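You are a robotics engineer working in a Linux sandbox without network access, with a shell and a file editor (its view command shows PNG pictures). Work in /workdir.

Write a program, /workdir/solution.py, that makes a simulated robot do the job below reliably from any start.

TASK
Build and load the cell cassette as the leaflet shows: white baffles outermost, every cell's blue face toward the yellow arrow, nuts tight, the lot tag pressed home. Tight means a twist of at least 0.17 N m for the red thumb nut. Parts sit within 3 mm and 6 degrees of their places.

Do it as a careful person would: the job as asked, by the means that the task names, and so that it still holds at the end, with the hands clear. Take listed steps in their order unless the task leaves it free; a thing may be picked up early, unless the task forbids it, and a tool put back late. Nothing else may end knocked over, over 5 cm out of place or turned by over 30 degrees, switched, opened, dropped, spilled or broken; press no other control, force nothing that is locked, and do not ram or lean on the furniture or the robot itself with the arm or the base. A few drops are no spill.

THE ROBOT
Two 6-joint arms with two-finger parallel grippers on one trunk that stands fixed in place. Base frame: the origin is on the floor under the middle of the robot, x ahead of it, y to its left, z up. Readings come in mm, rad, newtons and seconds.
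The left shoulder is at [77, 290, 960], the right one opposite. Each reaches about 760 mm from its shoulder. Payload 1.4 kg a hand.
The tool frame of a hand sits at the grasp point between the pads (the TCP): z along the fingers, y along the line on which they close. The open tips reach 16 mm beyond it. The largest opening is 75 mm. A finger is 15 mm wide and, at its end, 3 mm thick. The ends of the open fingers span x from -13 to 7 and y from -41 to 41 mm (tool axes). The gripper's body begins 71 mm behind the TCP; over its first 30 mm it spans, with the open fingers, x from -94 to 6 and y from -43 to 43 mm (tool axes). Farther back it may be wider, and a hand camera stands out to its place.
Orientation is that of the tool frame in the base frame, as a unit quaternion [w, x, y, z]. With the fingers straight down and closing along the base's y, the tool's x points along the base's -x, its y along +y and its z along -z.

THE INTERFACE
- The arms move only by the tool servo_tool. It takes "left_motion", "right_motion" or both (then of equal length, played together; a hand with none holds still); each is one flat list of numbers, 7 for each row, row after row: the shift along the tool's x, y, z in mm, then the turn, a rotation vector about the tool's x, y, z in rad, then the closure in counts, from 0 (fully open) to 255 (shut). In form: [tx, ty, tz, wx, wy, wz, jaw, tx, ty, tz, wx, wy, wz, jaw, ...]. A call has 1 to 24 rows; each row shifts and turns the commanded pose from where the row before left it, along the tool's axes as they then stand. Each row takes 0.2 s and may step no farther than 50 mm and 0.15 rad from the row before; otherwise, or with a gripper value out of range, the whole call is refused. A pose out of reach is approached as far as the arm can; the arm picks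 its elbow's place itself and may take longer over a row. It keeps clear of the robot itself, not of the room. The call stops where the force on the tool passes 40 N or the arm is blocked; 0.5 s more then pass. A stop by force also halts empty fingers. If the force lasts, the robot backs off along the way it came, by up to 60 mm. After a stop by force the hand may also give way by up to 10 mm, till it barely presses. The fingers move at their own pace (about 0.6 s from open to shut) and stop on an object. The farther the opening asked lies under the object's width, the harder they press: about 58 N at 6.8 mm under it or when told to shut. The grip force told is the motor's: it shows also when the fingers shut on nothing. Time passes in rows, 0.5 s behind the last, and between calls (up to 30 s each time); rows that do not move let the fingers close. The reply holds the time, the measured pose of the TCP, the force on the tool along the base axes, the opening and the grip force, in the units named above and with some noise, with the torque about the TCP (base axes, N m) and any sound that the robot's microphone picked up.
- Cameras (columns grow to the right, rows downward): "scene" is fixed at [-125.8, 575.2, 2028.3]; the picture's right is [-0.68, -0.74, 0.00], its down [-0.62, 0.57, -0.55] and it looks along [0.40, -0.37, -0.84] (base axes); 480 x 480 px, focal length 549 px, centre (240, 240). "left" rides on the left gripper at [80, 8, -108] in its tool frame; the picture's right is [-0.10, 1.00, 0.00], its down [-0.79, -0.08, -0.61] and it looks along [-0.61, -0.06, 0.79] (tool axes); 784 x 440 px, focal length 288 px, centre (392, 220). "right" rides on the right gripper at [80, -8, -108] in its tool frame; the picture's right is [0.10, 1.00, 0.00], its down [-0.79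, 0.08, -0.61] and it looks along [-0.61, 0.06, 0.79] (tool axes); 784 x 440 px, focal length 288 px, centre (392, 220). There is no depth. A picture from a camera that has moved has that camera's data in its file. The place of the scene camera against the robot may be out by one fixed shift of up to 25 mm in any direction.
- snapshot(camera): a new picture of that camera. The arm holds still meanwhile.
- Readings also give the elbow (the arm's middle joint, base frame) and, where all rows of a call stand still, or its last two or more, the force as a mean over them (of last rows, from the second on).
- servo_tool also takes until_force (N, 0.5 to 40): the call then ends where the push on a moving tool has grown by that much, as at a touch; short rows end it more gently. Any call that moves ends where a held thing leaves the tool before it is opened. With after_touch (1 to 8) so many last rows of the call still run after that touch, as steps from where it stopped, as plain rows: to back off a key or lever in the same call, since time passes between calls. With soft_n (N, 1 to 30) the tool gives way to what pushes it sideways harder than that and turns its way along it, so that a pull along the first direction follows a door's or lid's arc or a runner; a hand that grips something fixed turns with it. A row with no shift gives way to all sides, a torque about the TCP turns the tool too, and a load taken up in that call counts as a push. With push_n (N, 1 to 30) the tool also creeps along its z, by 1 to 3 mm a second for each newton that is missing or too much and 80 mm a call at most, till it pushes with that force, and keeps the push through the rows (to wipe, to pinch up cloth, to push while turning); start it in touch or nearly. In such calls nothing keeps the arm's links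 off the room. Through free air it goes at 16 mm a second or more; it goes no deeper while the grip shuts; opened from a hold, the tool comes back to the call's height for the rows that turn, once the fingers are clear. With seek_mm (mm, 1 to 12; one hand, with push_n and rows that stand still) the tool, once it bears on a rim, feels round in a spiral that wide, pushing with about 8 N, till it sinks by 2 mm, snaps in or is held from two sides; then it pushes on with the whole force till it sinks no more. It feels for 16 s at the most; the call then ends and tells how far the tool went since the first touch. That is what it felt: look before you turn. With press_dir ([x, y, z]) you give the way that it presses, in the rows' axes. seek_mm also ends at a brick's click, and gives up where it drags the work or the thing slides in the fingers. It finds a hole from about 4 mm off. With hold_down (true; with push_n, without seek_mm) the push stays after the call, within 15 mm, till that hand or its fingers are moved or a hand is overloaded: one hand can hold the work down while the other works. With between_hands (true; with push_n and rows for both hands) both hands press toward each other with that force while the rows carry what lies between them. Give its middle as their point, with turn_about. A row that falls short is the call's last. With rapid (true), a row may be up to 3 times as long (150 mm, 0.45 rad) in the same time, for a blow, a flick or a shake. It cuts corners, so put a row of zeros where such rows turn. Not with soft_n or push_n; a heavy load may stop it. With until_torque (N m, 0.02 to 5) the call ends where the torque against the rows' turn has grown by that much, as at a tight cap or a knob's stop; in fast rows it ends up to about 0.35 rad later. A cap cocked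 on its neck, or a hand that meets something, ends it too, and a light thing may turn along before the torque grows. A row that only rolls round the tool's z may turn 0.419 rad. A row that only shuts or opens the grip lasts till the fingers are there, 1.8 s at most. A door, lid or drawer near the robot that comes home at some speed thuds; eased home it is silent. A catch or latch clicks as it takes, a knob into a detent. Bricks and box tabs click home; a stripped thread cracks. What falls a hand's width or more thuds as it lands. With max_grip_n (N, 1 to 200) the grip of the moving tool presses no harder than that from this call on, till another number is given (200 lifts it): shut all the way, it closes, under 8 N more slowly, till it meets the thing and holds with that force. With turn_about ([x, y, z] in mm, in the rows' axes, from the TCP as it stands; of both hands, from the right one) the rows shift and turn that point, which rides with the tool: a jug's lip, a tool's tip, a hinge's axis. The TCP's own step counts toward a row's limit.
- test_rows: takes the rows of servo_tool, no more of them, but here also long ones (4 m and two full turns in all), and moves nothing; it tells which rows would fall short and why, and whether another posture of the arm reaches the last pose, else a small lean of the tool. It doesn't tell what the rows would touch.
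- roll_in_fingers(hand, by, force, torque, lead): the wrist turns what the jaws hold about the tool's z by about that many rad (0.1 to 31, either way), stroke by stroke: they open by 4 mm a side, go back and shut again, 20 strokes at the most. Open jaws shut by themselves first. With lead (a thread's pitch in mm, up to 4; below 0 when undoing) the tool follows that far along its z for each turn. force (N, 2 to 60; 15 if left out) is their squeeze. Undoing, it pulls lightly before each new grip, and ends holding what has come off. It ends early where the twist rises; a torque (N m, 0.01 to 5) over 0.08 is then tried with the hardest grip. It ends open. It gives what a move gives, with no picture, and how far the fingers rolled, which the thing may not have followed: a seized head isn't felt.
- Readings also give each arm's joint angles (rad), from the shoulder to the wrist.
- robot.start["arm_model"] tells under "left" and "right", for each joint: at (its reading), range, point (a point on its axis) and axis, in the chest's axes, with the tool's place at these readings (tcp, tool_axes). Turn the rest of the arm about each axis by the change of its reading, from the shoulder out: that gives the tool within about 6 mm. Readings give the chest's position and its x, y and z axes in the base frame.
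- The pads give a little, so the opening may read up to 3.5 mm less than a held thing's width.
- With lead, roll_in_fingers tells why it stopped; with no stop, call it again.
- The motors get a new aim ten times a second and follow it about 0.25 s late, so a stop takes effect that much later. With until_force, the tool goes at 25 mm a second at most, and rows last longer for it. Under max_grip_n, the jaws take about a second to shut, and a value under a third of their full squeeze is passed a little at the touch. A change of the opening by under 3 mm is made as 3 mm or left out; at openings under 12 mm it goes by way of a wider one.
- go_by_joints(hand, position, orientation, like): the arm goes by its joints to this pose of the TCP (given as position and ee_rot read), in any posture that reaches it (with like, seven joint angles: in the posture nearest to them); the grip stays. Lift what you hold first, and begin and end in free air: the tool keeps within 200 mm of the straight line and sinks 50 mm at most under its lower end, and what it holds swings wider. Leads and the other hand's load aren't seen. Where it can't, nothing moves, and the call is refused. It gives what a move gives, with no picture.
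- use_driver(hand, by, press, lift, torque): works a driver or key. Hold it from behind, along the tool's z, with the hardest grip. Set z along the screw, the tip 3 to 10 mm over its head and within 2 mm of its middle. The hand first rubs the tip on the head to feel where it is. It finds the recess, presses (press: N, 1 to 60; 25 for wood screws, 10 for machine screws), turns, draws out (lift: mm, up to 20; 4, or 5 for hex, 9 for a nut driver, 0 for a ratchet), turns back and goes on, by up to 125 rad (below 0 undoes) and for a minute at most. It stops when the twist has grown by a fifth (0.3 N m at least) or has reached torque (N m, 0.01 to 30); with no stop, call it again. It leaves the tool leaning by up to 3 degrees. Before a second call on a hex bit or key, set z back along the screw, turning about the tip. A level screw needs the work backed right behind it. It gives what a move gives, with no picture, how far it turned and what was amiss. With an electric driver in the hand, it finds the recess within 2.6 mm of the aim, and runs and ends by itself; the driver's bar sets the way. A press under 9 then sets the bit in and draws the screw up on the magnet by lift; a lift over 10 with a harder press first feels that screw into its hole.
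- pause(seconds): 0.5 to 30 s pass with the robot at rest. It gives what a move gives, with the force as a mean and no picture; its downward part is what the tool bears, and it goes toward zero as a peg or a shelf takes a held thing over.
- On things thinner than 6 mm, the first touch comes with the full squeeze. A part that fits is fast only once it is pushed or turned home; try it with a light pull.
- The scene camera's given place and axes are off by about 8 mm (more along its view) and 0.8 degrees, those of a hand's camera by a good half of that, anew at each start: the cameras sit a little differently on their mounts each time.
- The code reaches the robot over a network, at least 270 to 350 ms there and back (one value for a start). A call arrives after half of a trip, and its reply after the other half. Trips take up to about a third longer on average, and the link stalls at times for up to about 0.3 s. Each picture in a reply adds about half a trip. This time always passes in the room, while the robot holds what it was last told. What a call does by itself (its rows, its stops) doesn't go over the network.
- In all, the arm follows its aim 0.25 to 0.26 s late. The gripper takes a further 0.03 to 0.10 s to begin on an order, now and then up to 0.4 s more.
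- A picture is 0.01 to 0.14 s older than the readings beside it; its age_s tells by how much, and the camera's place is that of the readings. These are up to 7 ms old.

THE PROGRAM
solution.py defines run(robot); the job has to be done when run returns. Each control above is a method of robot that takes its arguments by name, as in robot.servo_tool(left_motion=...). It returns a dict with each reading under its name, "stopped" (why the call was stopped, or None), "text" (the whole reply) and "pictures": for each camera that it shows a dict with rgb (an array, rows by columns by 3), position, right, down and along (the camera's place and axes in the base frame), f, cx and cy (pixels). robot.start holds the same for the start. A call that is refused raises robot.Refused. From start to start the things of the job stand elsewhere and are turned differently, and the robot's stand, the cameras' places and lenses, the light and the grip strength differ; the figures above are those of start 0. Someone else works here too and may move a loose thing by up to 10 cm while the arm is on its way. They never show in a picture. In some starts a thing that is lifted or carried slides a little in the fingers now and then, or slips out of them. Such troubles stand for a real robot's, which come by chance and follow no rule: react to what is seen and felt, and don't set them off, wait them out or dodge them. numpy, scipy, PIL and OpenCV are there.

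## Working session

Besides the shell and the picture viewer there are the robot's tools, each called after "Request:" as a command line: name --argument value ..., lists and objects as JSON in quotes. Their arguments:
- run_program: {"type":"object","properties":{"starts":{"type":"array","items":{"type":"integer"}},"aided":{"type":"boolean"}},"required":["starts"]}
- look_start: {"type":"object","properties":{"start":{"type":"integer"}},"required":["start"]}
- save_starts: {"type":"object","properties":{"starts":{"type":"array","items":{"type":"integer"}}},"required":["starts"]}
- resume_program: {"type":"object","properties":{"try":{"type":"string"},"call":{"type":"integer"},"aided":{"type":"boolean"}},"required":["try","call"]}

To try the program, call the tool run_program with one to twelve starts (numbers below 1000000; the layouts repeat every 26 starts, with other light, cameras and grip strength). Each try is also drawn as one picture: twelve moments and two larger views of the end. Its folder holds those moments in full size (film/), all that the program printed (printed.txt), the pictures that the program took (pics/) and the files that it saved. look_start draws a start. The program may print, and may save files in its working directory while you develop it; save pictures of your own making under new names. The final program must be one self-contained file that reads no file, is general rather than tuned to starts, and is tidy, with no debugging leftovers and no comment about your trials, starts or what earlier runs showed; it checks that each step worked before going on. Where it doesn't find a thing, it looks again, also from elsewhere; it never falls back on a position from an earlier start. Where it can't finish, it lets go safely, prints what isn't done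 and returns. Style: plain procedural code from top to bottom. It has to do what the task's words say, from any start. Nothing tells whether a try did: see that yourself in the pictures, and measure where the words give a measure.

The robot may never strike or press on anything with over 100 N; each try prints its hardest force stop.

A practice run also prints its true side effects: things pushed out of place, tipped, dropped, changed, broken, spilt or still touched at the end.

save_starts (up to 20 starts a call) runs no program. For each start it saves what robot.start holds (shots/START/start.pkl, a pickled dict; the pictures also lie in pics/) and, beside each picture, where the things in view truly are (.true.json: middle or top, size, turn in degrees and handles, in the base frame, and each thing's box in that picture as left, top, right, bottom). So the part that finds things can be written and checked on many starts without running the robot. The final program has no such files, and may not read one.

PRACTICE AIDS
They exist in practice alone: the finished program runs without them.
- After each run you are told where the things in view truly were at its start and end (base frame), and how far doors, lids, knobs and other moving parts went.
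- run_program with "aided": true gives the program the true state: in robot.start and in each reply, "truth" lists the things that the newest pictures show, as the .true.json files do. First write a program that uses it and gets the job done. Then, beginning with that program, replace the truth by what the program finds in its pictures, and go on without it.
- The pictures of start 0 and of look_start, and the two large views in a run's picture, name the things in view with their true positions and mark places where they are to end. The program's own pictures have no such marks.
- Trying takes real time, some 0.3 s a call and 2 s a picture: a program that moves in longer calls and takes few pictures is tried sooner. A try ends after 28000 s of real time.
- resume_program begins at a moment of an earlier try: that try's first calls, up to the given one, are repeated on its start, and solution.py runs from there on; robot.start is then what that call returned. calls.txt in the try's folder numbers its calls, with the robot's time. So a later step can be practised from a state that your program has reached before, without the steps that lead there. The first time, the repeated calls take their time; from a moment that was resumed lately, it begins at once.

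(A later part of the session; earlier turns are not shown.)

```bash
cd /workdir && wc -l src/*.py dev/*.py build.py && cat build.py
```

```text
   142 src/10_math.py
   140 src/20_shapes.py
   193 src/30_belief.py
   275 src/40_vision.py
   191 src/45_find.py
   240 src/50_motion.py
    80 src/55_survey.py
   305 src/60_plan.py
   344 src/70_skills.py
   172 src/75_arrange.py
   125 src/80_job.py
   106 dev/ba.py
   109 dev/ba2.py
    29 dev/bun.py
    57 dev/dims.py
    10 dev/ed.py
    37 dev/fing.py
    75 dev/hooks.py
    29 dev/lib.py
    21 dev/mock.py
    44 dev/par.py
    26 dev/plansim.py
    24 dev/replay.py
    10 dev/replay_survey.py
    20 dev/st.py
    18 build.py
  2822 total
"""build.py [exp.py] [state file to embed for resume_program]"""
import glob,sys,gzip,base64,pickle
src=''.join(open(f).read() for f in sorted(glob.glob('src/*.py')))
src+=open('dev/hooks.py').read()
for a in sys.argv[1:]:
    if a.endswith('.py'): src+='\n'+open(a).read()
    else:
        raw=(gzip.open if a.endswith('.gz') else open)(a,'rb').read(); n=int(a.split('/')[-1].split('_')[1])
        src+=f'\nimport base64,zlib\n_load(pickle.loads(zlib.decompress(base64.b64decode({base64.b64encode(__import__("zlib").compress(raw))!r})))); _calls[0]={n}\n'
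        src+='wake=survey=lambda robot: None\n'
src+='''
_run=run
def run(robot):
    import traceback
    try: _run(_R(robot))
    except Exception: print(traceback.format_exc()[-900:]); note(traceback.format_exc())
'''
compile(src,'solution.py','exec'); open('solution.py','w').write(src)
```

```bash
cd /workdir && cat src/00* 2>/dev/null; cat src/10_math.py src/20_shapes.py src/30_belief.py
```

```text
"""Builds and loads the cell cassette.

Every part has a small model made of convex solids. The hand cameras fit these models to the edges
and colours in their pictures, and one Kalman filter keeps the poses of the parts together with the
errors of the arms and of the camera mounts. Lengths are in mm, angles in rad unless they say
otherwise, and a pose is a 4 x 4 matrix.
"""
import contextlib
import itertools
import math

import cv2
import numpy as np
from scipy.optimize import linear_sum_assignment
from scipy.spatial import ConvexHull
from scipy.spatial.transform import Rotation

HANDS = ("left", "right")
SIDE = {"left": 1, "right": -1}
OTHER = {"left": "right", "right": "left"}
TABLE = 740.0
DEG = math.pi / 180
X, Y, Z = 0, 1, 2
rng = np.random.default_rng(0)


# ---------------------------------------------------------------- poses

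def frame(rot, at):
    m = np.eye(4)
    m[:3, :3], m[:3, 3] = rot, at
    return m


def shift(x=0.0, y=0.0, z=0.0):
    m = np.eye(4)
    m[:3, 3] = x, y, z
    return m


def turn(axis, angle):
    i, j = (axis + 1) % 3, (axis + 2) % 3
    m = np.eye(4)
    m[i, i] = m[j, j] = math.cos(angle)
    m[j, i] = math.sin(angle)
    m[i, j] = -m[j, i]
    return m


def on_table(x, y, yaw):
    return shift(x, y, TABLE) @ turn(Z, yaw)


def inverse(m):
    return frame(m[:3, :3].T, -m[:3, :3].T @ m[:3, 3])


def carry(m, points):
    return np.asarray(points, float) @ m[:3, :3].T + m[:3, 3]


def twist(v):
    """The pose that shifts by v[:3] and turns by the rotation vector v[3:]."""
    return frame(cv2.Rodrigues(np.array(v[3:], float))[0], v[:3])


def untwist(m):
    return np.r_[m[:3, 3], Rotation.from_matrix(m[:3, :3]).as_rotvec()]


def adjoint(m):
    """Carries a small twist from the frame m into the frame in which m is given."""
    a = np.zeros((6, 6))
    a[:3, :3] = a[3:, 3:] = m[:3, :3]
    a[:3, 3:] = np.cross(m[:3, 3], m[:3, :3].T).T
    return a


def heading(m):
    return math.atan2(m[1, 0], m[0, 0])


def wrap(angle):
    return (angle + math.pi) % (2 * math.pi) - math.pi


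def norm(v, axis=-1):
    return np.linalg.norm(v, axis=axis)


def spread(mm, degrees):
    """Standard deviations of a twist, from one or three shifts and one or three turns."""
    return np.r_[np.broadcast_to(mm, 3), np.broadcast_to(degrees, 3) * DEG]


DOWN = turn(Y, math.pi)


def tool_at(x, y, z, azimuth=0.0, lean=0.0):
    """A tool pose whose fingers lean from straight down toward the azimuth, away from the camera."""
    return shift(x, y, z) @ turn(Z, azimuth) @ turn(Y, -lean) @ DOWN


# ---------------------------------------------------------------- kinematics

UPPER_ARM, FOREARM, FOREARM_BEND = 264.0, math.hypot(245, 60), math.atan2(60, 245)
LOWEST = np.array([-2.0, -1.3, 0.42, -1.38, 0.2, -1.92])
HIGHEST = np.array([2.4, 1.9, 2.8, 1.40, 2.94, 1.92])


def forward(hand, q):
    """The pose of the TCP as the robot reckons it from the six joints."""
    s = SIDE[hand]
    return (shift(60, 300 * s, 960) @ turn(Z, -s * q[0]) @ shift(20) @ turn(Y, q[1]) @ shift(z=UPPER_ARM)
            @ turn(Y, q[2] - math.pi / 2) @ shift(245, 0, 60) @ turn(Y, q[3] - math.pi / 2) @ shift(z=-74)
            @ turn(X, s * (q[4] - math.pi / 2)) @ turn(Z, s * q[5]) @ DOWN @ shift(44, 0, 166.3))


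def backward(hand, tool):
    """The joints for one or many poses of the TCP. Beyond reach the elbow comes out below its straight angle."""
    s = SIDE[hand]
    tx, tz = np.moveaxis(tool[..., :3, 0], -1, 0), np.moveaxis(tool[..., :3, 2], -1, 0)
    wx, wy, wz = np.moveaxis(tool[..., :3, :] @ (-44, 0, -166.3, 1) - (60, 300 * s, 960), -1, 0)
    azimuth = np.arctan2(wy, wx)
    ca, sa = np.cos(azimuth), np.sin(azimuth)
    side = np.arcsin(np.clip(ca * tz[1] - sa * tz[0], -1, 1))
    pitch = np.arctan2(ca * tz[0] + sa * tz[1], -tz[2])
    cp, sp = np.cos(pitch), np.sin(pitch)
    out, up = np.hypot(wx, wy) - 74 * sp - 20, wz + 74 * cp
    cosine = (out ** 2 + up ** 2 - UPPER_ARM ** 2 - FOREARM ** 2) / (2 * UPPER_ARM * FOREARM)
    bend = np.arccos(np.clip(cosine, -1, 1))
    shoulder = np.arctan2(out, up) - np.arctan2(FOREARM * np.sin(bend), UPPER_ARM + FOREARM * np.cos(bend))
    elbow = bend + FOREARM_BEND - np.maximum(0, cosine - 1)
    level = np.array([-cp * ca, -cp * sa, -sp])
    roll = np.arctan2((tx * np.cross(tz, level, axis=0)).sum(0), (tx * level).sum(0))
    return np.stack([-s * azimuth, shoulder, elbow, math.pi - pitch - shoulder - elbow,
                     math.pi / 2 + s * side, -s * roll], -1)


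def leeway(q):
    """How far the joints stay inside their working range."""
    return np.minimum(q - LOWEST, HIGHEST - q).min(-1)


# ---------------------------------------------------------------- models

COLOURS = ("dark", "white", "teal", "red", "yellow", "blue", "table", "grey")


def box(x0, x1, y0, y1, z0, z1):
    return list(itertools.product((x0, x1), (y0, y1), (z0, z1)))


def slab(x, y, z0, z1):
    return box(-x, x, -y, y, z0, z1)


def tooth(x0, x1, y0, y1, z0, z1, cut0, cut1, rise):
    """A box whose top edges at both x ends are chamfered."""
    return box(x0, x1, y0, y1, z0, z1 - rise) + [(x, y, z1) for x in (x0 + cut0, x1 - cut1) for y in (y0, y1)]


def across(points):
    return [(y, x, z) for x, y, z in points]


def circle(x, y, z, radius, n=24):
    return [(x + radius * math.cos(a), y + radius * math.sin(a), z) for a in np.arange(n) * 2 * math.pi / n]


def rod(x, radius, z0, z1, n=24):
    return circle(x, 0, z0, radius, n) + circle(x, 0, z1, radius, n)


def teeth(y0, y1, z0, z1, end=100.0, bevel=3):
    """A row of teeth that leaves nine slots."""
    return [tooth(max(22 * k + 2.5, -end), min(22 * k + 19.5, end), y0, y1, z0, z1,
                  3 if k > -5 else bevel, 3 if k < 4 else bevel, 4) for k in range(-5, 5)]


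def inside(planes, points, margin=1e-6):
    return (points @ planes[:, :3].T + planes[:, 3] < margin).all(1)


def skin(points, gap):
    """Points all over the surface of a convex solid, about a gap apart."""
    hull = ConvexHull(np.array(points, float))
    found = []
    for a, b, c in hull.points[hull.simplices]:
        n = math.ceil(max(norm(a - b), norm(b - c), norm(c - a)) / gap * 2)
        i, j = np.tril_indices(n + 1)
        found.append(a + np.outer(i / n, b - a) + np.outer(j / n, c - b))
    found = np.concatenate([hull.points] + found)
    return found[np.unique((found / gap).round(), axis=0, return_index=True)[1]]


def model(solids, marks=(), step=4.0, sharp=0.85):
    """Prepares a model from convex solids and drawn outlines, each given as (points, colour).

    A colour may be a dict by face normal. The edges are sampled; each sample has a probe inside
    both of its faces, where the picture should show that face's colour.
    """
    hulls = [ConvexHull(np.array(points, float)) for points, _ in solids]
    planes = [np.unique(hull.equations.round(7), axis=0) for hull in hulls]
    lines = []
    for hull, (_, colour) in zip(hulls, solids):
        for i, j in np.ndindex(hull.neighbors.shape):
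            other = hull.neighbors[i, j]
            normals = hull.equations[[i, other], :3]
            if other > i and normals[0] @ normals[1] < 0.99999:
                a, b = hull.points[np.delete(hull.simplices[i], j)]
                inward = np.cross(normals, b - a) / norm(b - a)
                inward *= -np.sign((inward * normals[::-1]).sum(1))[:, None]
                paint = [colour.get(tuple(n.round().astype(int))) if isinstance(colour, dict) else colour
                         for n in normals]
                inward *= np.minimum(((hull.points - a) @ inward.T).max(0) / 2, 7)[:, None]
                lines.append((a, b, normals, inward, paint, False))
    for points, colour in marks:
        points = np.array(points, float)
        for a, b in zip(points, np.roll(points, -1, 0)):
            inward = 2 * np.cross((0, 0, 1), b - a) / norm(b - a)
            lines.append((a, b, np.eye(3)[[2, 2]], np.array([inward, inward]), [colour, None], True))
    rows = []
    for a, b, normals, inward, paint, drawn in lines:
        n = max(1, round(norm(b - a) / step))
        paint = [COLOURS.index(c) if c else -1 for c in paint]
        rows += [(a + (b - a) * (k + 0.5) / n, (b - a) / n, normals, inward, paint, drawn) for k in range(n)]
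    at, along, normals, inward, paint, drawn = (np.array(column) for column in zip(*rows))
    ring = [at + 0.2 * (math.cos(a) * normals[:, 0] + math.sin(a) * inward[:, 0] / norm(inward[:, :1]))
            for a in np.arange(24) * math.pi / 12 + 0.01]
    buried = sum(np.any([inside(p, r) for p in planes], 0).astype(int) for r in ring)
    smooth = ~drawn & ((normals[:, 0] * normals[:, 1]).sum(1) > sharp)
    keep = drawn | (buried < 12) | (~smooth & (buried > 12) & (buried < 23))
    probes = at[:, None] + inward
    covered = np.any([inside(p, (probes + 0.2 * normals).reshape(-1, 3)) for p in planes], 0)
    paint[covered.reshape(-1, 2)] = -1
    boxes = np.array([(hull.min_bound, hull.max_bound) for hull in hulls])
    return {"at": at[keep], "along": along[keep], "normals": normals[keep], "probes": probes[keep],
            "paint": paint[keep], "smooth": smooth[keep], "planes": planes, "boxes": boxes,
            "low": boxes.min((0, 1)), "high": boxes.max((0, 1)), "solids": [hull.points for hull in hulls],
            "skin": np.concatenate([skin(hull.points, 2.5 * step) for hull in hulls])}


def base_model():
    solids = [(box(-156, 130, -84, 84, 0, 10), "dark"), (box(-156, -126, -84, 84, 10, 16), "dark")]
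    for k in (-1, 1):
        solids += [(t, None) for t in teeth(35 * k, 45 * k, 10, 20)]
        solids.append((rod(STUD * k, 3, 10, STUD_TOP - 0.9, 16), None))
        for x in (-STUD, STUD):
            solids.append((tooth(x + 6.5, x + 11.5, 48 * k, 72 * k, 10, 16, 2.5, 0, 3), None))
            solids.append((tooth(x - 11.5, x - 6.5, 48 * k, 72 * k, 10, 16, 0, 2.5, 3), None))
    label = [(-154, -5, 16.1), (-128, -5, 16.1), (-128, 45.4, 16.1), (-154, 45.4, 16.1)]
    return model(solids, [(label, "yellow"), (circle(*TAG_HOLE, 16.1, 4.4, 12), None)])


def finger_model(k):
    """A finger whose pad lies in the plane y = 0 and whose back is on the side k."""
    knuckle = [(9.2, 6.2 * k, -15.1), (9.2, 0, -15.1), (-20.9, 0, -7.4)]
    tip = [(8.2, 1.8 * k, 12.7), (8.2, 0, 12.7), (-3, 2 * k, 14.9), (-3, 0, 14.9), (-16.8, 0, -0.5), (-16.8, 3 * k, -0.5)]
    root = [(9.1, 22.1 * k, -52.8), (-50, 0, -52), (9.1, 22.1 * k, -61.7), (9.2, 0, -61.7), (-57, 0, -61.7),
            (-57, 22.1 * k, -61.7)]
    return model([(tip + knuckle, "dark"), (knuckle + root, "dark")], step=2, sharp=-2)


STUD, STUD_TOP, PITCH, TAG_HOLE = 114.0, 101.0, 22.0, (-141.3, -55.3)
UP, FRONT, BACK = (0, 0, 1), (-1, 0, 0), (1, 0, 0)
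MODELS = {
    "base": base_model(),
    "rack": model([(slab(104, 70, 0, 8), "dark")] + [(t, None) for k in (-1, 1) for t in teeth(40 * k, 50 * k, 8, 30, bevel=0)]),
    "stand": model([(slab(45, 60, 0, 8), "dark")] + [(box(x + 6.5 * i, x + 12.5 * i, 28 * k, 52 * k, 8, 23.5), "dark")
                                                     for x, i, k in itertools.product((-27, 27), (-1, 1), (-1, 1))]),
    "block": model([(slab(18, 18, 0, 16), "dark")], [(circle(0, 0, 16.1, 4.9, 12), None)], step=3),
    "end plate": model([(solid, {UP: "white"}) for solid in (
        slab(6, 84, 0, 44), across(tooth(-65, 65, -6, 6, 44, 66, 2, 2, 3)), across(tooth(76, 84, -6, 6, 44, 66, 2, 0, 3)),
        across(tooth(-84, -76, -6, 6, 44, 66, 0, 2, 3)))], [(circle(0, 0, 66.1, 3.8, 12), None)], step=3),
    "comb": model([(solid, "teal") for solid in [box(-124, 124, -8.9, 0.6, 0, 14)] + teeth(0.6, 9, 0, 14, 101.5)], step=3),
    "cell": model([(slab(1.5, 64, 0, 64), {UP: "white", FRONT: "blue", BACK: "grey"})], step=3),
    "baffle": model([(slab(1.5, 64, 0, 64), {UP: "white", FRONT: "grey", BACK: "grey"})], step=3),
    "bar": model([(slab(128, 11, 0, 10), "dark")], [(circle(k * STUD, 0, 10.1, 3.8, 12), None) for k in (-1, 1)]),
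    "nut": model([(rod(0, 12.5, 5, 14), "red"), (rod(0, 6.5, 0, 5, 16), None)], [(circle(0, 0, 14.1, 3.7, 12), None)], step=3),
    "tag": model([(rod(0, 8.4, 0.3, 13.7), "yellow"), (rod(0, 3.8, -9, 0.3, 16) + circle(0, 0, -10, 3, 16), "yellow")], step=2),
}


# ---------------------------------------------------------------- what is known, and how well

parent, local, shape, place_in_state = {}, {}, {}, {}
arm_error = {hand: np.zeros(15) for hand in HANDS}
joints, seen_from, table_colour, listed_mount, listed_shift = {}, {}, {}, {}, {}
state = {"cov": np.zeros((0, 0))}
ARM_SPREAD = np.r_[np.full(6, 3.5 * DEG), np.full(3, 2 * DEG), spread(40, 0.5)]
ARM_MISFIT = spread(1.0, 0.2)


def joint_error(q, e):
    """By how much the links stand off the joint readings q, through offsets and sag."""
    upper, fore = np.sin(q[..., 1:2]) - 0.5, np.sin(q[..., 1:2] + q[..., 2:3] - FOREARM_BEND) - 0.9
    return e[:6] + upper * (0, e[6], 0, 0, 0, 0) + fore * (0, e[7], e[8], 0, 0, 0)


def trunk_error(e):
    return shift(60, 0, 960) @ twist(e[9:]) @ shift(-60, 0, -960)


def true_tool(hand, q, error=None):
    """Where the TCP truly is at these joint readings."""
    e = arm_error[hand] if error is None else error
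    return trunk_error(e) @ forward(hand, q + joint_error(q, e))


def joints_for(hand, tool):
    """The joint readings at which the TCP is truly at this pose, or at each of many."""
    e = arm_error[hand]
    q = links = backward(hand, inverse(trunk_error(e)) @ tool @ inverse(local[hand]))
    for _ in range(3):
        q = links - joint_error(q, e)
    q[..., 2] -= 5 * np.maximum(0, FOREARM_BEND + 0.08 - links[..., 2])
    return q


def set_joints(hand, q):
    joints[hand] = q
    local[hand + " arm"] = true_tool(hand, q)


def world(name):
    return local[name] if parent[name] is None else world(parent[name]) @ local[name]


def lineage(name):
    return [] if name is None else [name] + lineage(parent[name])


def family(name):
    """The things that are modelled and ride on this one, itself included."""
    return [n for n in shape if name in lineage(n)]


def put(name, holder, pose, sigma=0.0, about=None):
    """Sets a thing's pose in its holder's frame and forgets what was known of it."""
    if name not in place_in_state:
        size, n = (15 if name.endswith(" arm") else 6), len(state["cov"])
        place_in_state[name] = slice(n, n + size)
        state["cov"] = np.pad(state["cov"], (0, size))
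    parent[name], local[name] = holder, pose
    state["cov"][place_in_state[name], :] = state["cov"][:, place_in_state[name]] = 0
    loosen(name, sigma, about)


def loosen(name, sigma, about=None):
    """Adds uncertainty to a thing, along its own axes or those of a frame given in the world."""
    part = place_in_state[name]
    added = np.eye(part.stop - part.start) * np.square(sigma)
    if about is not None:
        a = adjoint(inverse(world(name)) @ about)
        added = a @ added @ a.T
    state["cov"][part, part] += added


def loosen_on_table(name, mm, degrees):
    loosen(name, spread((mm, mm, 0.1), (0.03, 0.03, degrees)), shift(*world(name)[:3, 3]))


def remember():
    return dict(local), dict(arm_error), state["cov"].copy()


def restore(memory):
    local.update(memory[0])
    arm_error.update(memory[1])
    state["cov"] = memory[2].copy()


def nudge(step):
    for name, part in place_in_state.items():
        if name.endswith(" arm"):
            hand = name.split()[0]
            arm_error[hand] = arm_error[hand] + step[part]
            set_joints(hand, joints[hand])
        elif step[part].any():
            local[name] = local[name] @ twist(step[part])


def arm_jacobian(hand):
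    back = inverse(local[hand + " arm"])
    columns = []
    for e in np.eye(15) * 1e-5:
        d = back @ true_tool(hand, joints[hand], arm_error[hand] + e)
        columns.append(np.r_[d[:3, 3], d[2, 1], d[0, 2], d[1, 0]] / 1e-5)
    return np.array(columns).T


def arm_jacobians():
    return {hand + " arm": arm_jacobian(hand) for hand in HANDS}


def sensitivity(name, eye, arms):
    """How each number of the state moves a thing against a camera, as a twist in the thing's frame."""
    a, back = np.zeros((6, len(state["cov"]))), inverse(world(name))
    for sign, leaf in ((1, name), (-1, eye)):
        for node in lineage(leaf):
            block = sign * adjoint(back @ world(node))
            a[:, place_in_state[node]] += block @ arms[node] if node in arms else block
    return a


def tie(name, eye, arms):
    """Lets a thing's place on the table share the doubt about the camera that it was read from."""
    level, part = adjoint(inverse(world(name)) @ shift(*world(name)[:3, 3])), place_in_state[name]
    f = np.eye(len(state["cov"]))
    f[part] -= level @ np.diag([1, 1, 0, 0, 0, 1]) @ np.linalg.inv(level) @ sensitivity(name, eye, arms)
    state["cov"] = f @ state["cov"] @ f.T


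def set_opening(hand, width):
    for k, name in ((1, " finger a"), (-1, " finger b")):
        local[hand + name] = shift(y=k * SIDE[hand] * width / 2)


def kind(name):
    return name.rstrip(" 0123456789")


def add(name, holder, pose, sigma=0.0, body=None):
    shape[name] = body or MODELS[kind(name)]
    put(name, holder, pose, sigma)


def hand_over(name, holder, sigma):
    """Lets a thing ride on another holder, or on none, from where it is now."""
    put(name, holder, world(name) if holder is None else inverse(world(holder)) @ world(name), sigma)


def usual_joints(hand):
    return backward(hand, tool_at(400, 220 * SIDE[hand], 860))


def doubt_arm(hand, share):
    """An arm's errors may turn the tool by degrees, but they shift the TCP only a little."""
    put(hand + " arm", None, np.eye(4), share * ARM_SPREAD)
    set_joints(hand, usual_joints(hand))
    part = place_in_state[hand + " arm"]
    cov, slope = state["cov"][part, part], arm_jacobian(hand)[:3]
    cov -= cov @ slope.T @ np.linalg.solve(slope @ cov @ slope.T + (7 * share) ** 2 * np.eye(3), slope @ cov)


def recentre():
    """Shifts and turns all that is known so that both TCPs are about where the robot reads them."""
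    believed = np.array([true_tool(hand, usual_joints(hand))[:3, 3] for hand in HANDS])
    dx, dy, _ = believed[0] - believed[1]
    move = shift(400) @ turn(Z, math.atan2(dx, dy)) @ shift(*-believed.mean(0)[:2])
    for hand in HANDS:
        e = arm_error[hand]
        arm_error[hand] = np.r_[e[:9], untwist(shift(-60, 0, -960) @ move @ trunk_error(e) @ shift(60, 0, 960))]
        doubt_arm(hand, 0.4)
    for name in shape:
        if parent[name] is None:
            put(name, None, move @ local[name])
            loosen_on_table(name, 8, 2)


def add_hand(hand):
    s = SIDE[hand]
    doubt_arm(hand, 1.0)
    put(hand, hand + " arm", np.eye(4))
    put(hand + " eye", hand, listed_mount[hand], spread((5, 5, 7), 0.6))
    add(hand + " finger a", hand, np.eye(4), body=finger_model(s))
    add(hand + " finger b", hand, np.eye(4), body=finger_model(-s))
    for finger, k in ((" a", s), (" b", -s)):
        heel = [(x, y * k, z) for x, z, thick in ((-16.8, -0.5, 3), (-94, -49, 22), (-94, -62, 22), (-50, -62, 22)) for y in (0, thick)]
        add(hand + " heel" + finger, hand + " finger" + finger, np.eye(4), body=model([(heel, None)], step=2))
    add(hand + " carriage", hand + " finger a", np.eye(4), body=model([(box(-50, 10, -37 * s, 23 * s, -77, -62), None)]))
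    add(hand + " body", hand, np.eye(4), body=model([(box(-94, 9, -43, 43, -240, -73), None),
                                                     (box(9, 85, 2 * s, 14 * s, -128, -114), None)], step=5))
    add(hand + " camera", hand + " eye", np.eye(4), body=model([(slab(14, 14, -26, -2), None)]))
```

```bash
cd /workdir && cat src/50_motion.py src/55_survey.py
```

```text
# ---------------------------------------------------------------- moving the arms

PLAY = np.array([5.5, 13, 6, 6, 8, 6]) / 1000
STIFFNESS = np.array([80, 80, 80, 10, 10, 10]) * 1000.0
aim, meant, taut, droop, closure, opening, held = {}, {}, {}, {}, {}, {}, {}


def read_pose(reply, hand):
    w, x, y, z = reply[hand + "_ee_rot"]
    return frame(Rotation.from_quat([x, y, z, w]).as_matrix(), reply[hand + "_position"])


def read(reply):
    state["reply"] = reply
    for hand in HANDS:
        set_joints(hand, backward(hand, read_pose(reply, hand)))
        opening[hand] = reply[hand + "_grip_width"]
        set_opening(hand, opening[hand])


def lose_aim(hand):
    """Takes the commanded pose to be where the hand is, as after a stop."""
    aim[hand], meant[hand] = forward(hand, joints[hand]), joints[hand]
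    taut[hand], droop[hand] = np.zeros(6), np.zeros(6)


def stride(a, b):
    """The length of a step between two poses, a turn counting as an arc of 300 mm radius."""
    step = untwist(inverse(a) @ b)
    return max(norm(step[:3]), 300 * norm(step[3:]))


def between(a, b, count):
    """Poses on the straight way from a to b, ending with b."""
    step = untwist(inverse(a) @ b)
    return [a @ twist(step * (k + 1) / count) for k in range(count)]


def send(robot, hand, poses, **options):
    """Plays commanded poses. Raises LookupError if the hand meets something or loses what it holds."""
    rows = []
    for goal in poses:
        for pose in between(aim[hand], goal, int(stride(aim[hand], goal) / 44) + 1):
            rows += untwist(inverse(aim[hand]) @ pose).tolist() + [closure[hand]]
            aim[hand] = pose
    for first in range(0, len(rows), 24 * 7):
        read(robot.servo_tool(**{hand + "_motion": rows[first:first + 24 * 7]}, **options))
        short = "out of reach" in state["reply"]["text"] and stride(aim[hand], forward(hand, joints[hand])) > 25
        if short or state["reply"]["stopped"]:
            lose_aim(hand)
            raise LookupError(state["reply"]["stopped"] or "out of reach")


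def rest(robot, hand):
    send(robot, hand, [aim[hand]])


def densified(way, step=0.03):
    pieces = [np.linspace(a, b, int(abs(b - a).max() / step) + 2)[1:] for a, b in zip(way, way[1:])]
    return np.concatenate([way[:1]] + pieces)


def led(hand, q):
    """The pose to command for these joints: each is led by its friction play, the way it moves."""
    moves = (q - meant[hand]) * taut[hand] > 0
    moves |= abs(q - meant[hand]) > 0.002
    taut[hand], meant[hand] = np.where(moves, np.sign(q - meant[hand]), taut[hand]), np.where(moves, q, meant[hand])
    return forward(hand, meant[hand] + taut[hand] * PLAY + droop[hand])


def follow(robot, hand, path, pace=26.0):
    """Moves a hand along a joint path, easing in and out, at most pace mm a row."""
    way = densified(np.array([meant[hand], *path]))
    tools = [forward(hand, q) for q in way]
    length = np.cumsum([0] + [stride(a, b) + 1e-9 for a, b in zip(tools, tools[1:])])
    progress = np.cumsum([0.4] + [1] * math.ceil(length[-1] / pace) + [0.4])
    rows = [np.interp(progress / progress[-1] * length[-1], length, column) for column in way.T]
    send(robot, hand, [led(hand, q) for q in np.transpose(rows)])


def straight(hand, start, end):
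    """The joint path that takes the TCP along a straight line between two true poses."""
    return [joints_for(hand, pose) for pose in between(start, end, int(stride(start, end) / 10) + 1)]


def slide(robot, hand, pose, pace=10.0):
    follow(robot, hand, straight(hand, true_tool(hand, meant[hand]) @ local[hand], pose), pace)


def learn_droop(hand, share=1.0):
    """What the joints miss in free air is made up for in the next move. Returns what is too large for that."""
    miss = untwist(inverse(forward(hand, joints[hand])) @ forward(hand, meant[hand]))
    miss[3:] -= miss[3:].clip(-0.002, 0.002) / 2
    wanted = droop[hand] + share * (backward(hand, forward(hand, joints[hand]) @ twist(miss)) - joints[hand])
    droop[hand] = wanted.clip(-0.025, 0.025)
    return wanted - droop[hand]


def arrive(robot, hand, pose, within=0.5, tries=4):
    """Comes to a pose from a short run-up above it, so that friction acts on each joint as before.

    This is repeated until the readings say that the TCP is there.
    """
    end = joints_for(hand, pose)
    run_up = end - joints_for(hand, shift(z=8) @ pose)
    run_up = np.where(run_up < 0, -1, 1) * abs(run_up).clip(0.012, 0.04)
    for _ in range(tries):
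        back = [led(hand, q) for q in np.linspace(meant[hand], end - run_up, 3)[1:]]
        send(robot, hand, back + [led(hand, end - run_up * k) for k in (1, 0.7, 0.4, 0.15, 0, 0)])
        learn_droop(hand, 0.6)
        miss = untwist(inverse(world(hand)) @ pose)
        note("arrive", hand, miss * (1, 1, 1, 1e3, 1e3, 1e3))
        if norm(miss[:3]) < within and norm(miss[3:]) < within / 150 + 0.003:
            return


def wind_up(hand, force, torque):
    """By how much the soft joints must be led for the TCP to exert this force and torque (N mm)."""
    tool = true_tool(hand, joints[hand])
    slopes = [untwist(inverse(tool) @ true_tool(hand, joints[hand] + e)) / 1e-4 for e in np.eye(6) * 1e-4]
    return slopes @ (np.array([force, torque]) @ tool[:3, :3]).ravel() / STIFFNESS


def bear(robot, hand, force=(0, 0, 0), torque=(0, 0, 0)):
    """Lets the hand exert a force and torque where it stands; with neither, it goes slack."""
    follow(robot, hand, [joints[hand] + wind_up(hand, force, torque)], 10)
    rest(robot, hand)


def counts(width):
    return float(np.clip(255 * (1 - width / 75), 0, 255))


def set_jaws(robot, hand, width, **options):
    closure[hand] = counts(width)
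    send(robot, hand, [aim[hand]] * 2, **options)


# ---------------------------------------------------------------- keeping clear

CHEST = np.array([[(-200, -490, 775), (175, 490, 865)], [(-20, 225, 850), (140, 375, 1060)],
                  [(-20, -375, 850), (140, -225, 1060)]], float)


def obstacle(pose, boxes):
    return inverse(pose), boxes, boxes.min((0, 1)) - 25, boxes.max((0, 1)) + 25


def obstacles(hand, ignored=()):
    """All that a hand must not run into: the things, the robot's chest and the leaflet."""
    room = [obstacle(world(name), shape[name]["boxes"]) for name in shape
            if hand not in lineage(name) and name not in ignored]
    feet = np.array(leaflet).reshape(-1, 2)
    for y in range(-450, 450, 30):
        x = feet[abs(feet[:, 1] - y - 15) < 15, 0]
        if len(x) > 20:
            room.append(obstacle(shift(np.median(x), y, TABLE) @ turn(Y, 0.2), np.array([[(0, -10, 0), (90, 40, 400)]])))
    return room + [obstacle(np.eye(4), CHEST)]


def hand_points(hand, width, parts):
    """Points on these parts of a hand at this opening, in the tool's frame."""
    set_opening(hand, width)
    points = [carry(inverse(world(hand)) @ world(name), shape[name]["skin"]) for name in parts]
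    set_opening(hand, opening[hand])
    return np.concatenate(points)


def gap(points, room):
    """The least distance of the points from the table and the obstacles, up to 25 mm."""
    least = min(25.0, points[:, 2].min() - TABLE)
    mean = (points.min(0) + points.max(0)) / 2
    radius = norm(points.max(0) - mean)
    for back, boxes, low, high in room:
        centre = carry(back, mean)
        if norm(centre - centre.clip(low, high)) < radius:
            near = carry(back, points)
            near = near[((near > low) & (near < high)).all(1), None]
            if len(near):
                least = min(least, norm(near - near.clip(boxes[:, 0], boxes[:, 1])).min())
    return least


def route(hand, end):
    """The shortest of some arched joint paths that keeps clear of the room, else the clearest."""
    start, room = joints[hand], obstacles(hand)
    points = hand_points(hand, opening[hand], family(hand))
    ends = [true_tool(hand, q) for q in (start, end)]
    gaps = [gap(carry(pose, points), room) for pose in ends]
    best = -np.inf, None
    for rise, fold in ((0, 0), (0.08, 0), (0.16, 0), (0.1, 0.4), (0.27, 0), (0.22, 0.4), (0.4, 0.2), (0.3, 0.8)):
        arch = np.array([0, -rise - fold * 0.55, fold, rise - fold * 0.45, 0, 0])
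        way = [(q + arch).clip(np.minimum(LOWEST, q), np.maximum(HIGHEST, q)) for q in (start, end)] + [end]
        spare = 0.0
        for q in densified(np.array([start] + way), 0.05):
            pose = true_tool(hand, q)
            needed = min([18.0] + [g - 2 + 0.2 * norm(pose[:3, 3] - e[:3, 3]) for g, e in zip(gaps, ends)])
            spare = min(spare, gap(carry(pose, points), room) - needed)
            if spare <= best[0]:
                break
        if spare > best[0]:
            best = spare, way
        if spare == 0:
            break
    if best[0] < 0:
        note("tight route", hand, best[0])
    return best[1]


def elbow_room(hand, q):
    """How far, seen from above, an arm at these joints stays from the other arm."""
    lines = []
    for arm, at in ((hand, q), (OTHER[hand], joints[OTHER[hand]])):
        wrist, *ends = carry(forward(arm, at), [(-44, 0, -166), (0, 0, 0), (70, 0, -110)])[:, :2]
        lines.append(np.r_[np.linspace((60, 300 * SIDE[arm]), wrist, 10), ends])
    return norm(lines[0][:, None] - lines[1]).min()


def mirrored(hand, x, y, z, azimuth, lean):
    return tool_at(x, y * SIDE[hand], z, azimuth * SIDE[hand] * DEG, lean * DEG)


def park(robot, hand):
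    """Takes a hand out to its own side, unless it is there."""
    pose = mirrored(hand, 330, 460, 970, 0, 5)
    if stride(world(hand), pose) > 60:
        follow(robot, hand, route(hand, joints_for(hand, pose)))


def travel(robot, hand, pose):
    """Takes a hand to a pose in free air; the other hand makes way. A large miss there is put down to the aim."""
    end = joints_for(hand, pose)
    if not leeway(end) > -0.06:
        raise LookupError("out of reach")
    if min(elbow_room(hand, q) for q in np.linspace(joints[hand], end, 8)) < 170:
        park(robot, OTHER[hand])
    follow(robot, hand, route(hand, end))
    aim[hand] = forward(hand, backward(hand, aim[hand]) - learn_droop(hand))


# ---------------------------------------------------------------- looking round

LOOKOUTS = [(270, 90, 980, -10, 5), (450, 180, 980, -5, 25), (300, 340, 990, 0, 5), (400, 480, 980, -10, 20)]


def picture(robot, hand):
    return make_view(hand, robot.snapshot(camera=hand)["pictures"][hand], opening[hand])


def near_lookout(hand, lookout, scatter):
    poses = [mirrored(hand, *lookout + d * scatter) for d in rng.uniform(-1, 1, (20, 5)) * (30, 70, 15, 25, 8)]
    return next((pose for pose in poses if leeway(joints_for(hand, pose)) > 0), mirrored(hand, *lookout))


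def wake(robot):
    """Sets up both arms and finds each camera's mount from the fingers in its first picture."""
    for hand in HANDS:
        tool, first = read_pose(robot.start, hand), robot.start["pictures"][hand]
        listed_shift[hand] = first["position"] - carry(tool, (80, 8 * SIDE[hand], -108))
        listed_mount[hand] = inverse(tool) @ camera_pose(hand, first)
        add_hand(hand)
    read(robot.start)
    for hand in HANDS:
        lose_aim(hand)
        closure[hand] = 0.0
        fit(make_view(hand, robot.start["pictures"][hand], opening[hand]), [hand + " finger a", hand + " finger b"])


def find_missing(view):
    take_in(view)
    for name in THINGS:
        if name not in shape and (name == "base" or "base" in shape):
            find(view, name)


def review(shots):
    """Fits the pictures once more, now that the errors of the arms are roughly known."""
    recentre()
    leaflet.clear()
    tally = np.zeros((9, 2, 2))
    for shot in shots:
        view = make_view(*shot)
        if any(take_in(view).values()):
            mark_leaflet(view)
            tally += count_blue(view)
        trace(view, "review")
    read(state["reply"])
    return sort_plates(tally)


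def footprint(name, pose, margin=0.0):
    """The four corners of the patch of table that a thing covers, with all it holds, at one or many poses."""
    back = LYING.get(kind(name), np.eye(4)) @ inverse(world(name))
    points = np.concatenate([carry(back @ world(part), box(*np.ravel([shape[part]["low"], shape[part]["high"]], "F")))
                             for part in family(name)])
    (x0, y0, _), (x1, y1, _) = points.min(0) - margin, points.max(0) + margin
    corners = np.array([(x0, y0, 0, 1), (x1, y0, 0, 1), (x1, y1, 0, 1), (x0, y1, 0, 1)])
    return np.swapaxes(pose @ inverse(LYING.get(kind(name), np.eye(4))) @ corners.T, -1, -2)[..., :2]


def survey(robot):
    """Looks over the table with both hands, and again from other places while something is missing.

    The patch that the things span is noted as safe table.
    """
    shots = []
    for attempt, hand in itertools.product(range(4), HANDS):
        park(robot, OTHER[hand])
        set_jaws(robot, hand, 0)
        for lookout in LOOKOUTS:
            travel(robot, hand, near_lookout(hand, lookout, attempt > 0))
            shots.append((hand, robot.snapshot(camera=hand)["pictures"][hand], opening[hand]))
            find_missing(make_view(*shots[-1]))
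            if len(shots) >= 2 * len(LOOKOUTS) and all(name in shape for name in THINGS) and review(shots):
                corners = np.concatenate([footprint(name, world(name)) for name in THINGS])
                state["table"], state["rack"] = (corners.min(0), corners.max(0)), world("rack")
                return
    raise RuntimeError("not found: " + (", ".join(name for name in THINGS if name not in shape) or "seven blue faces"))
```

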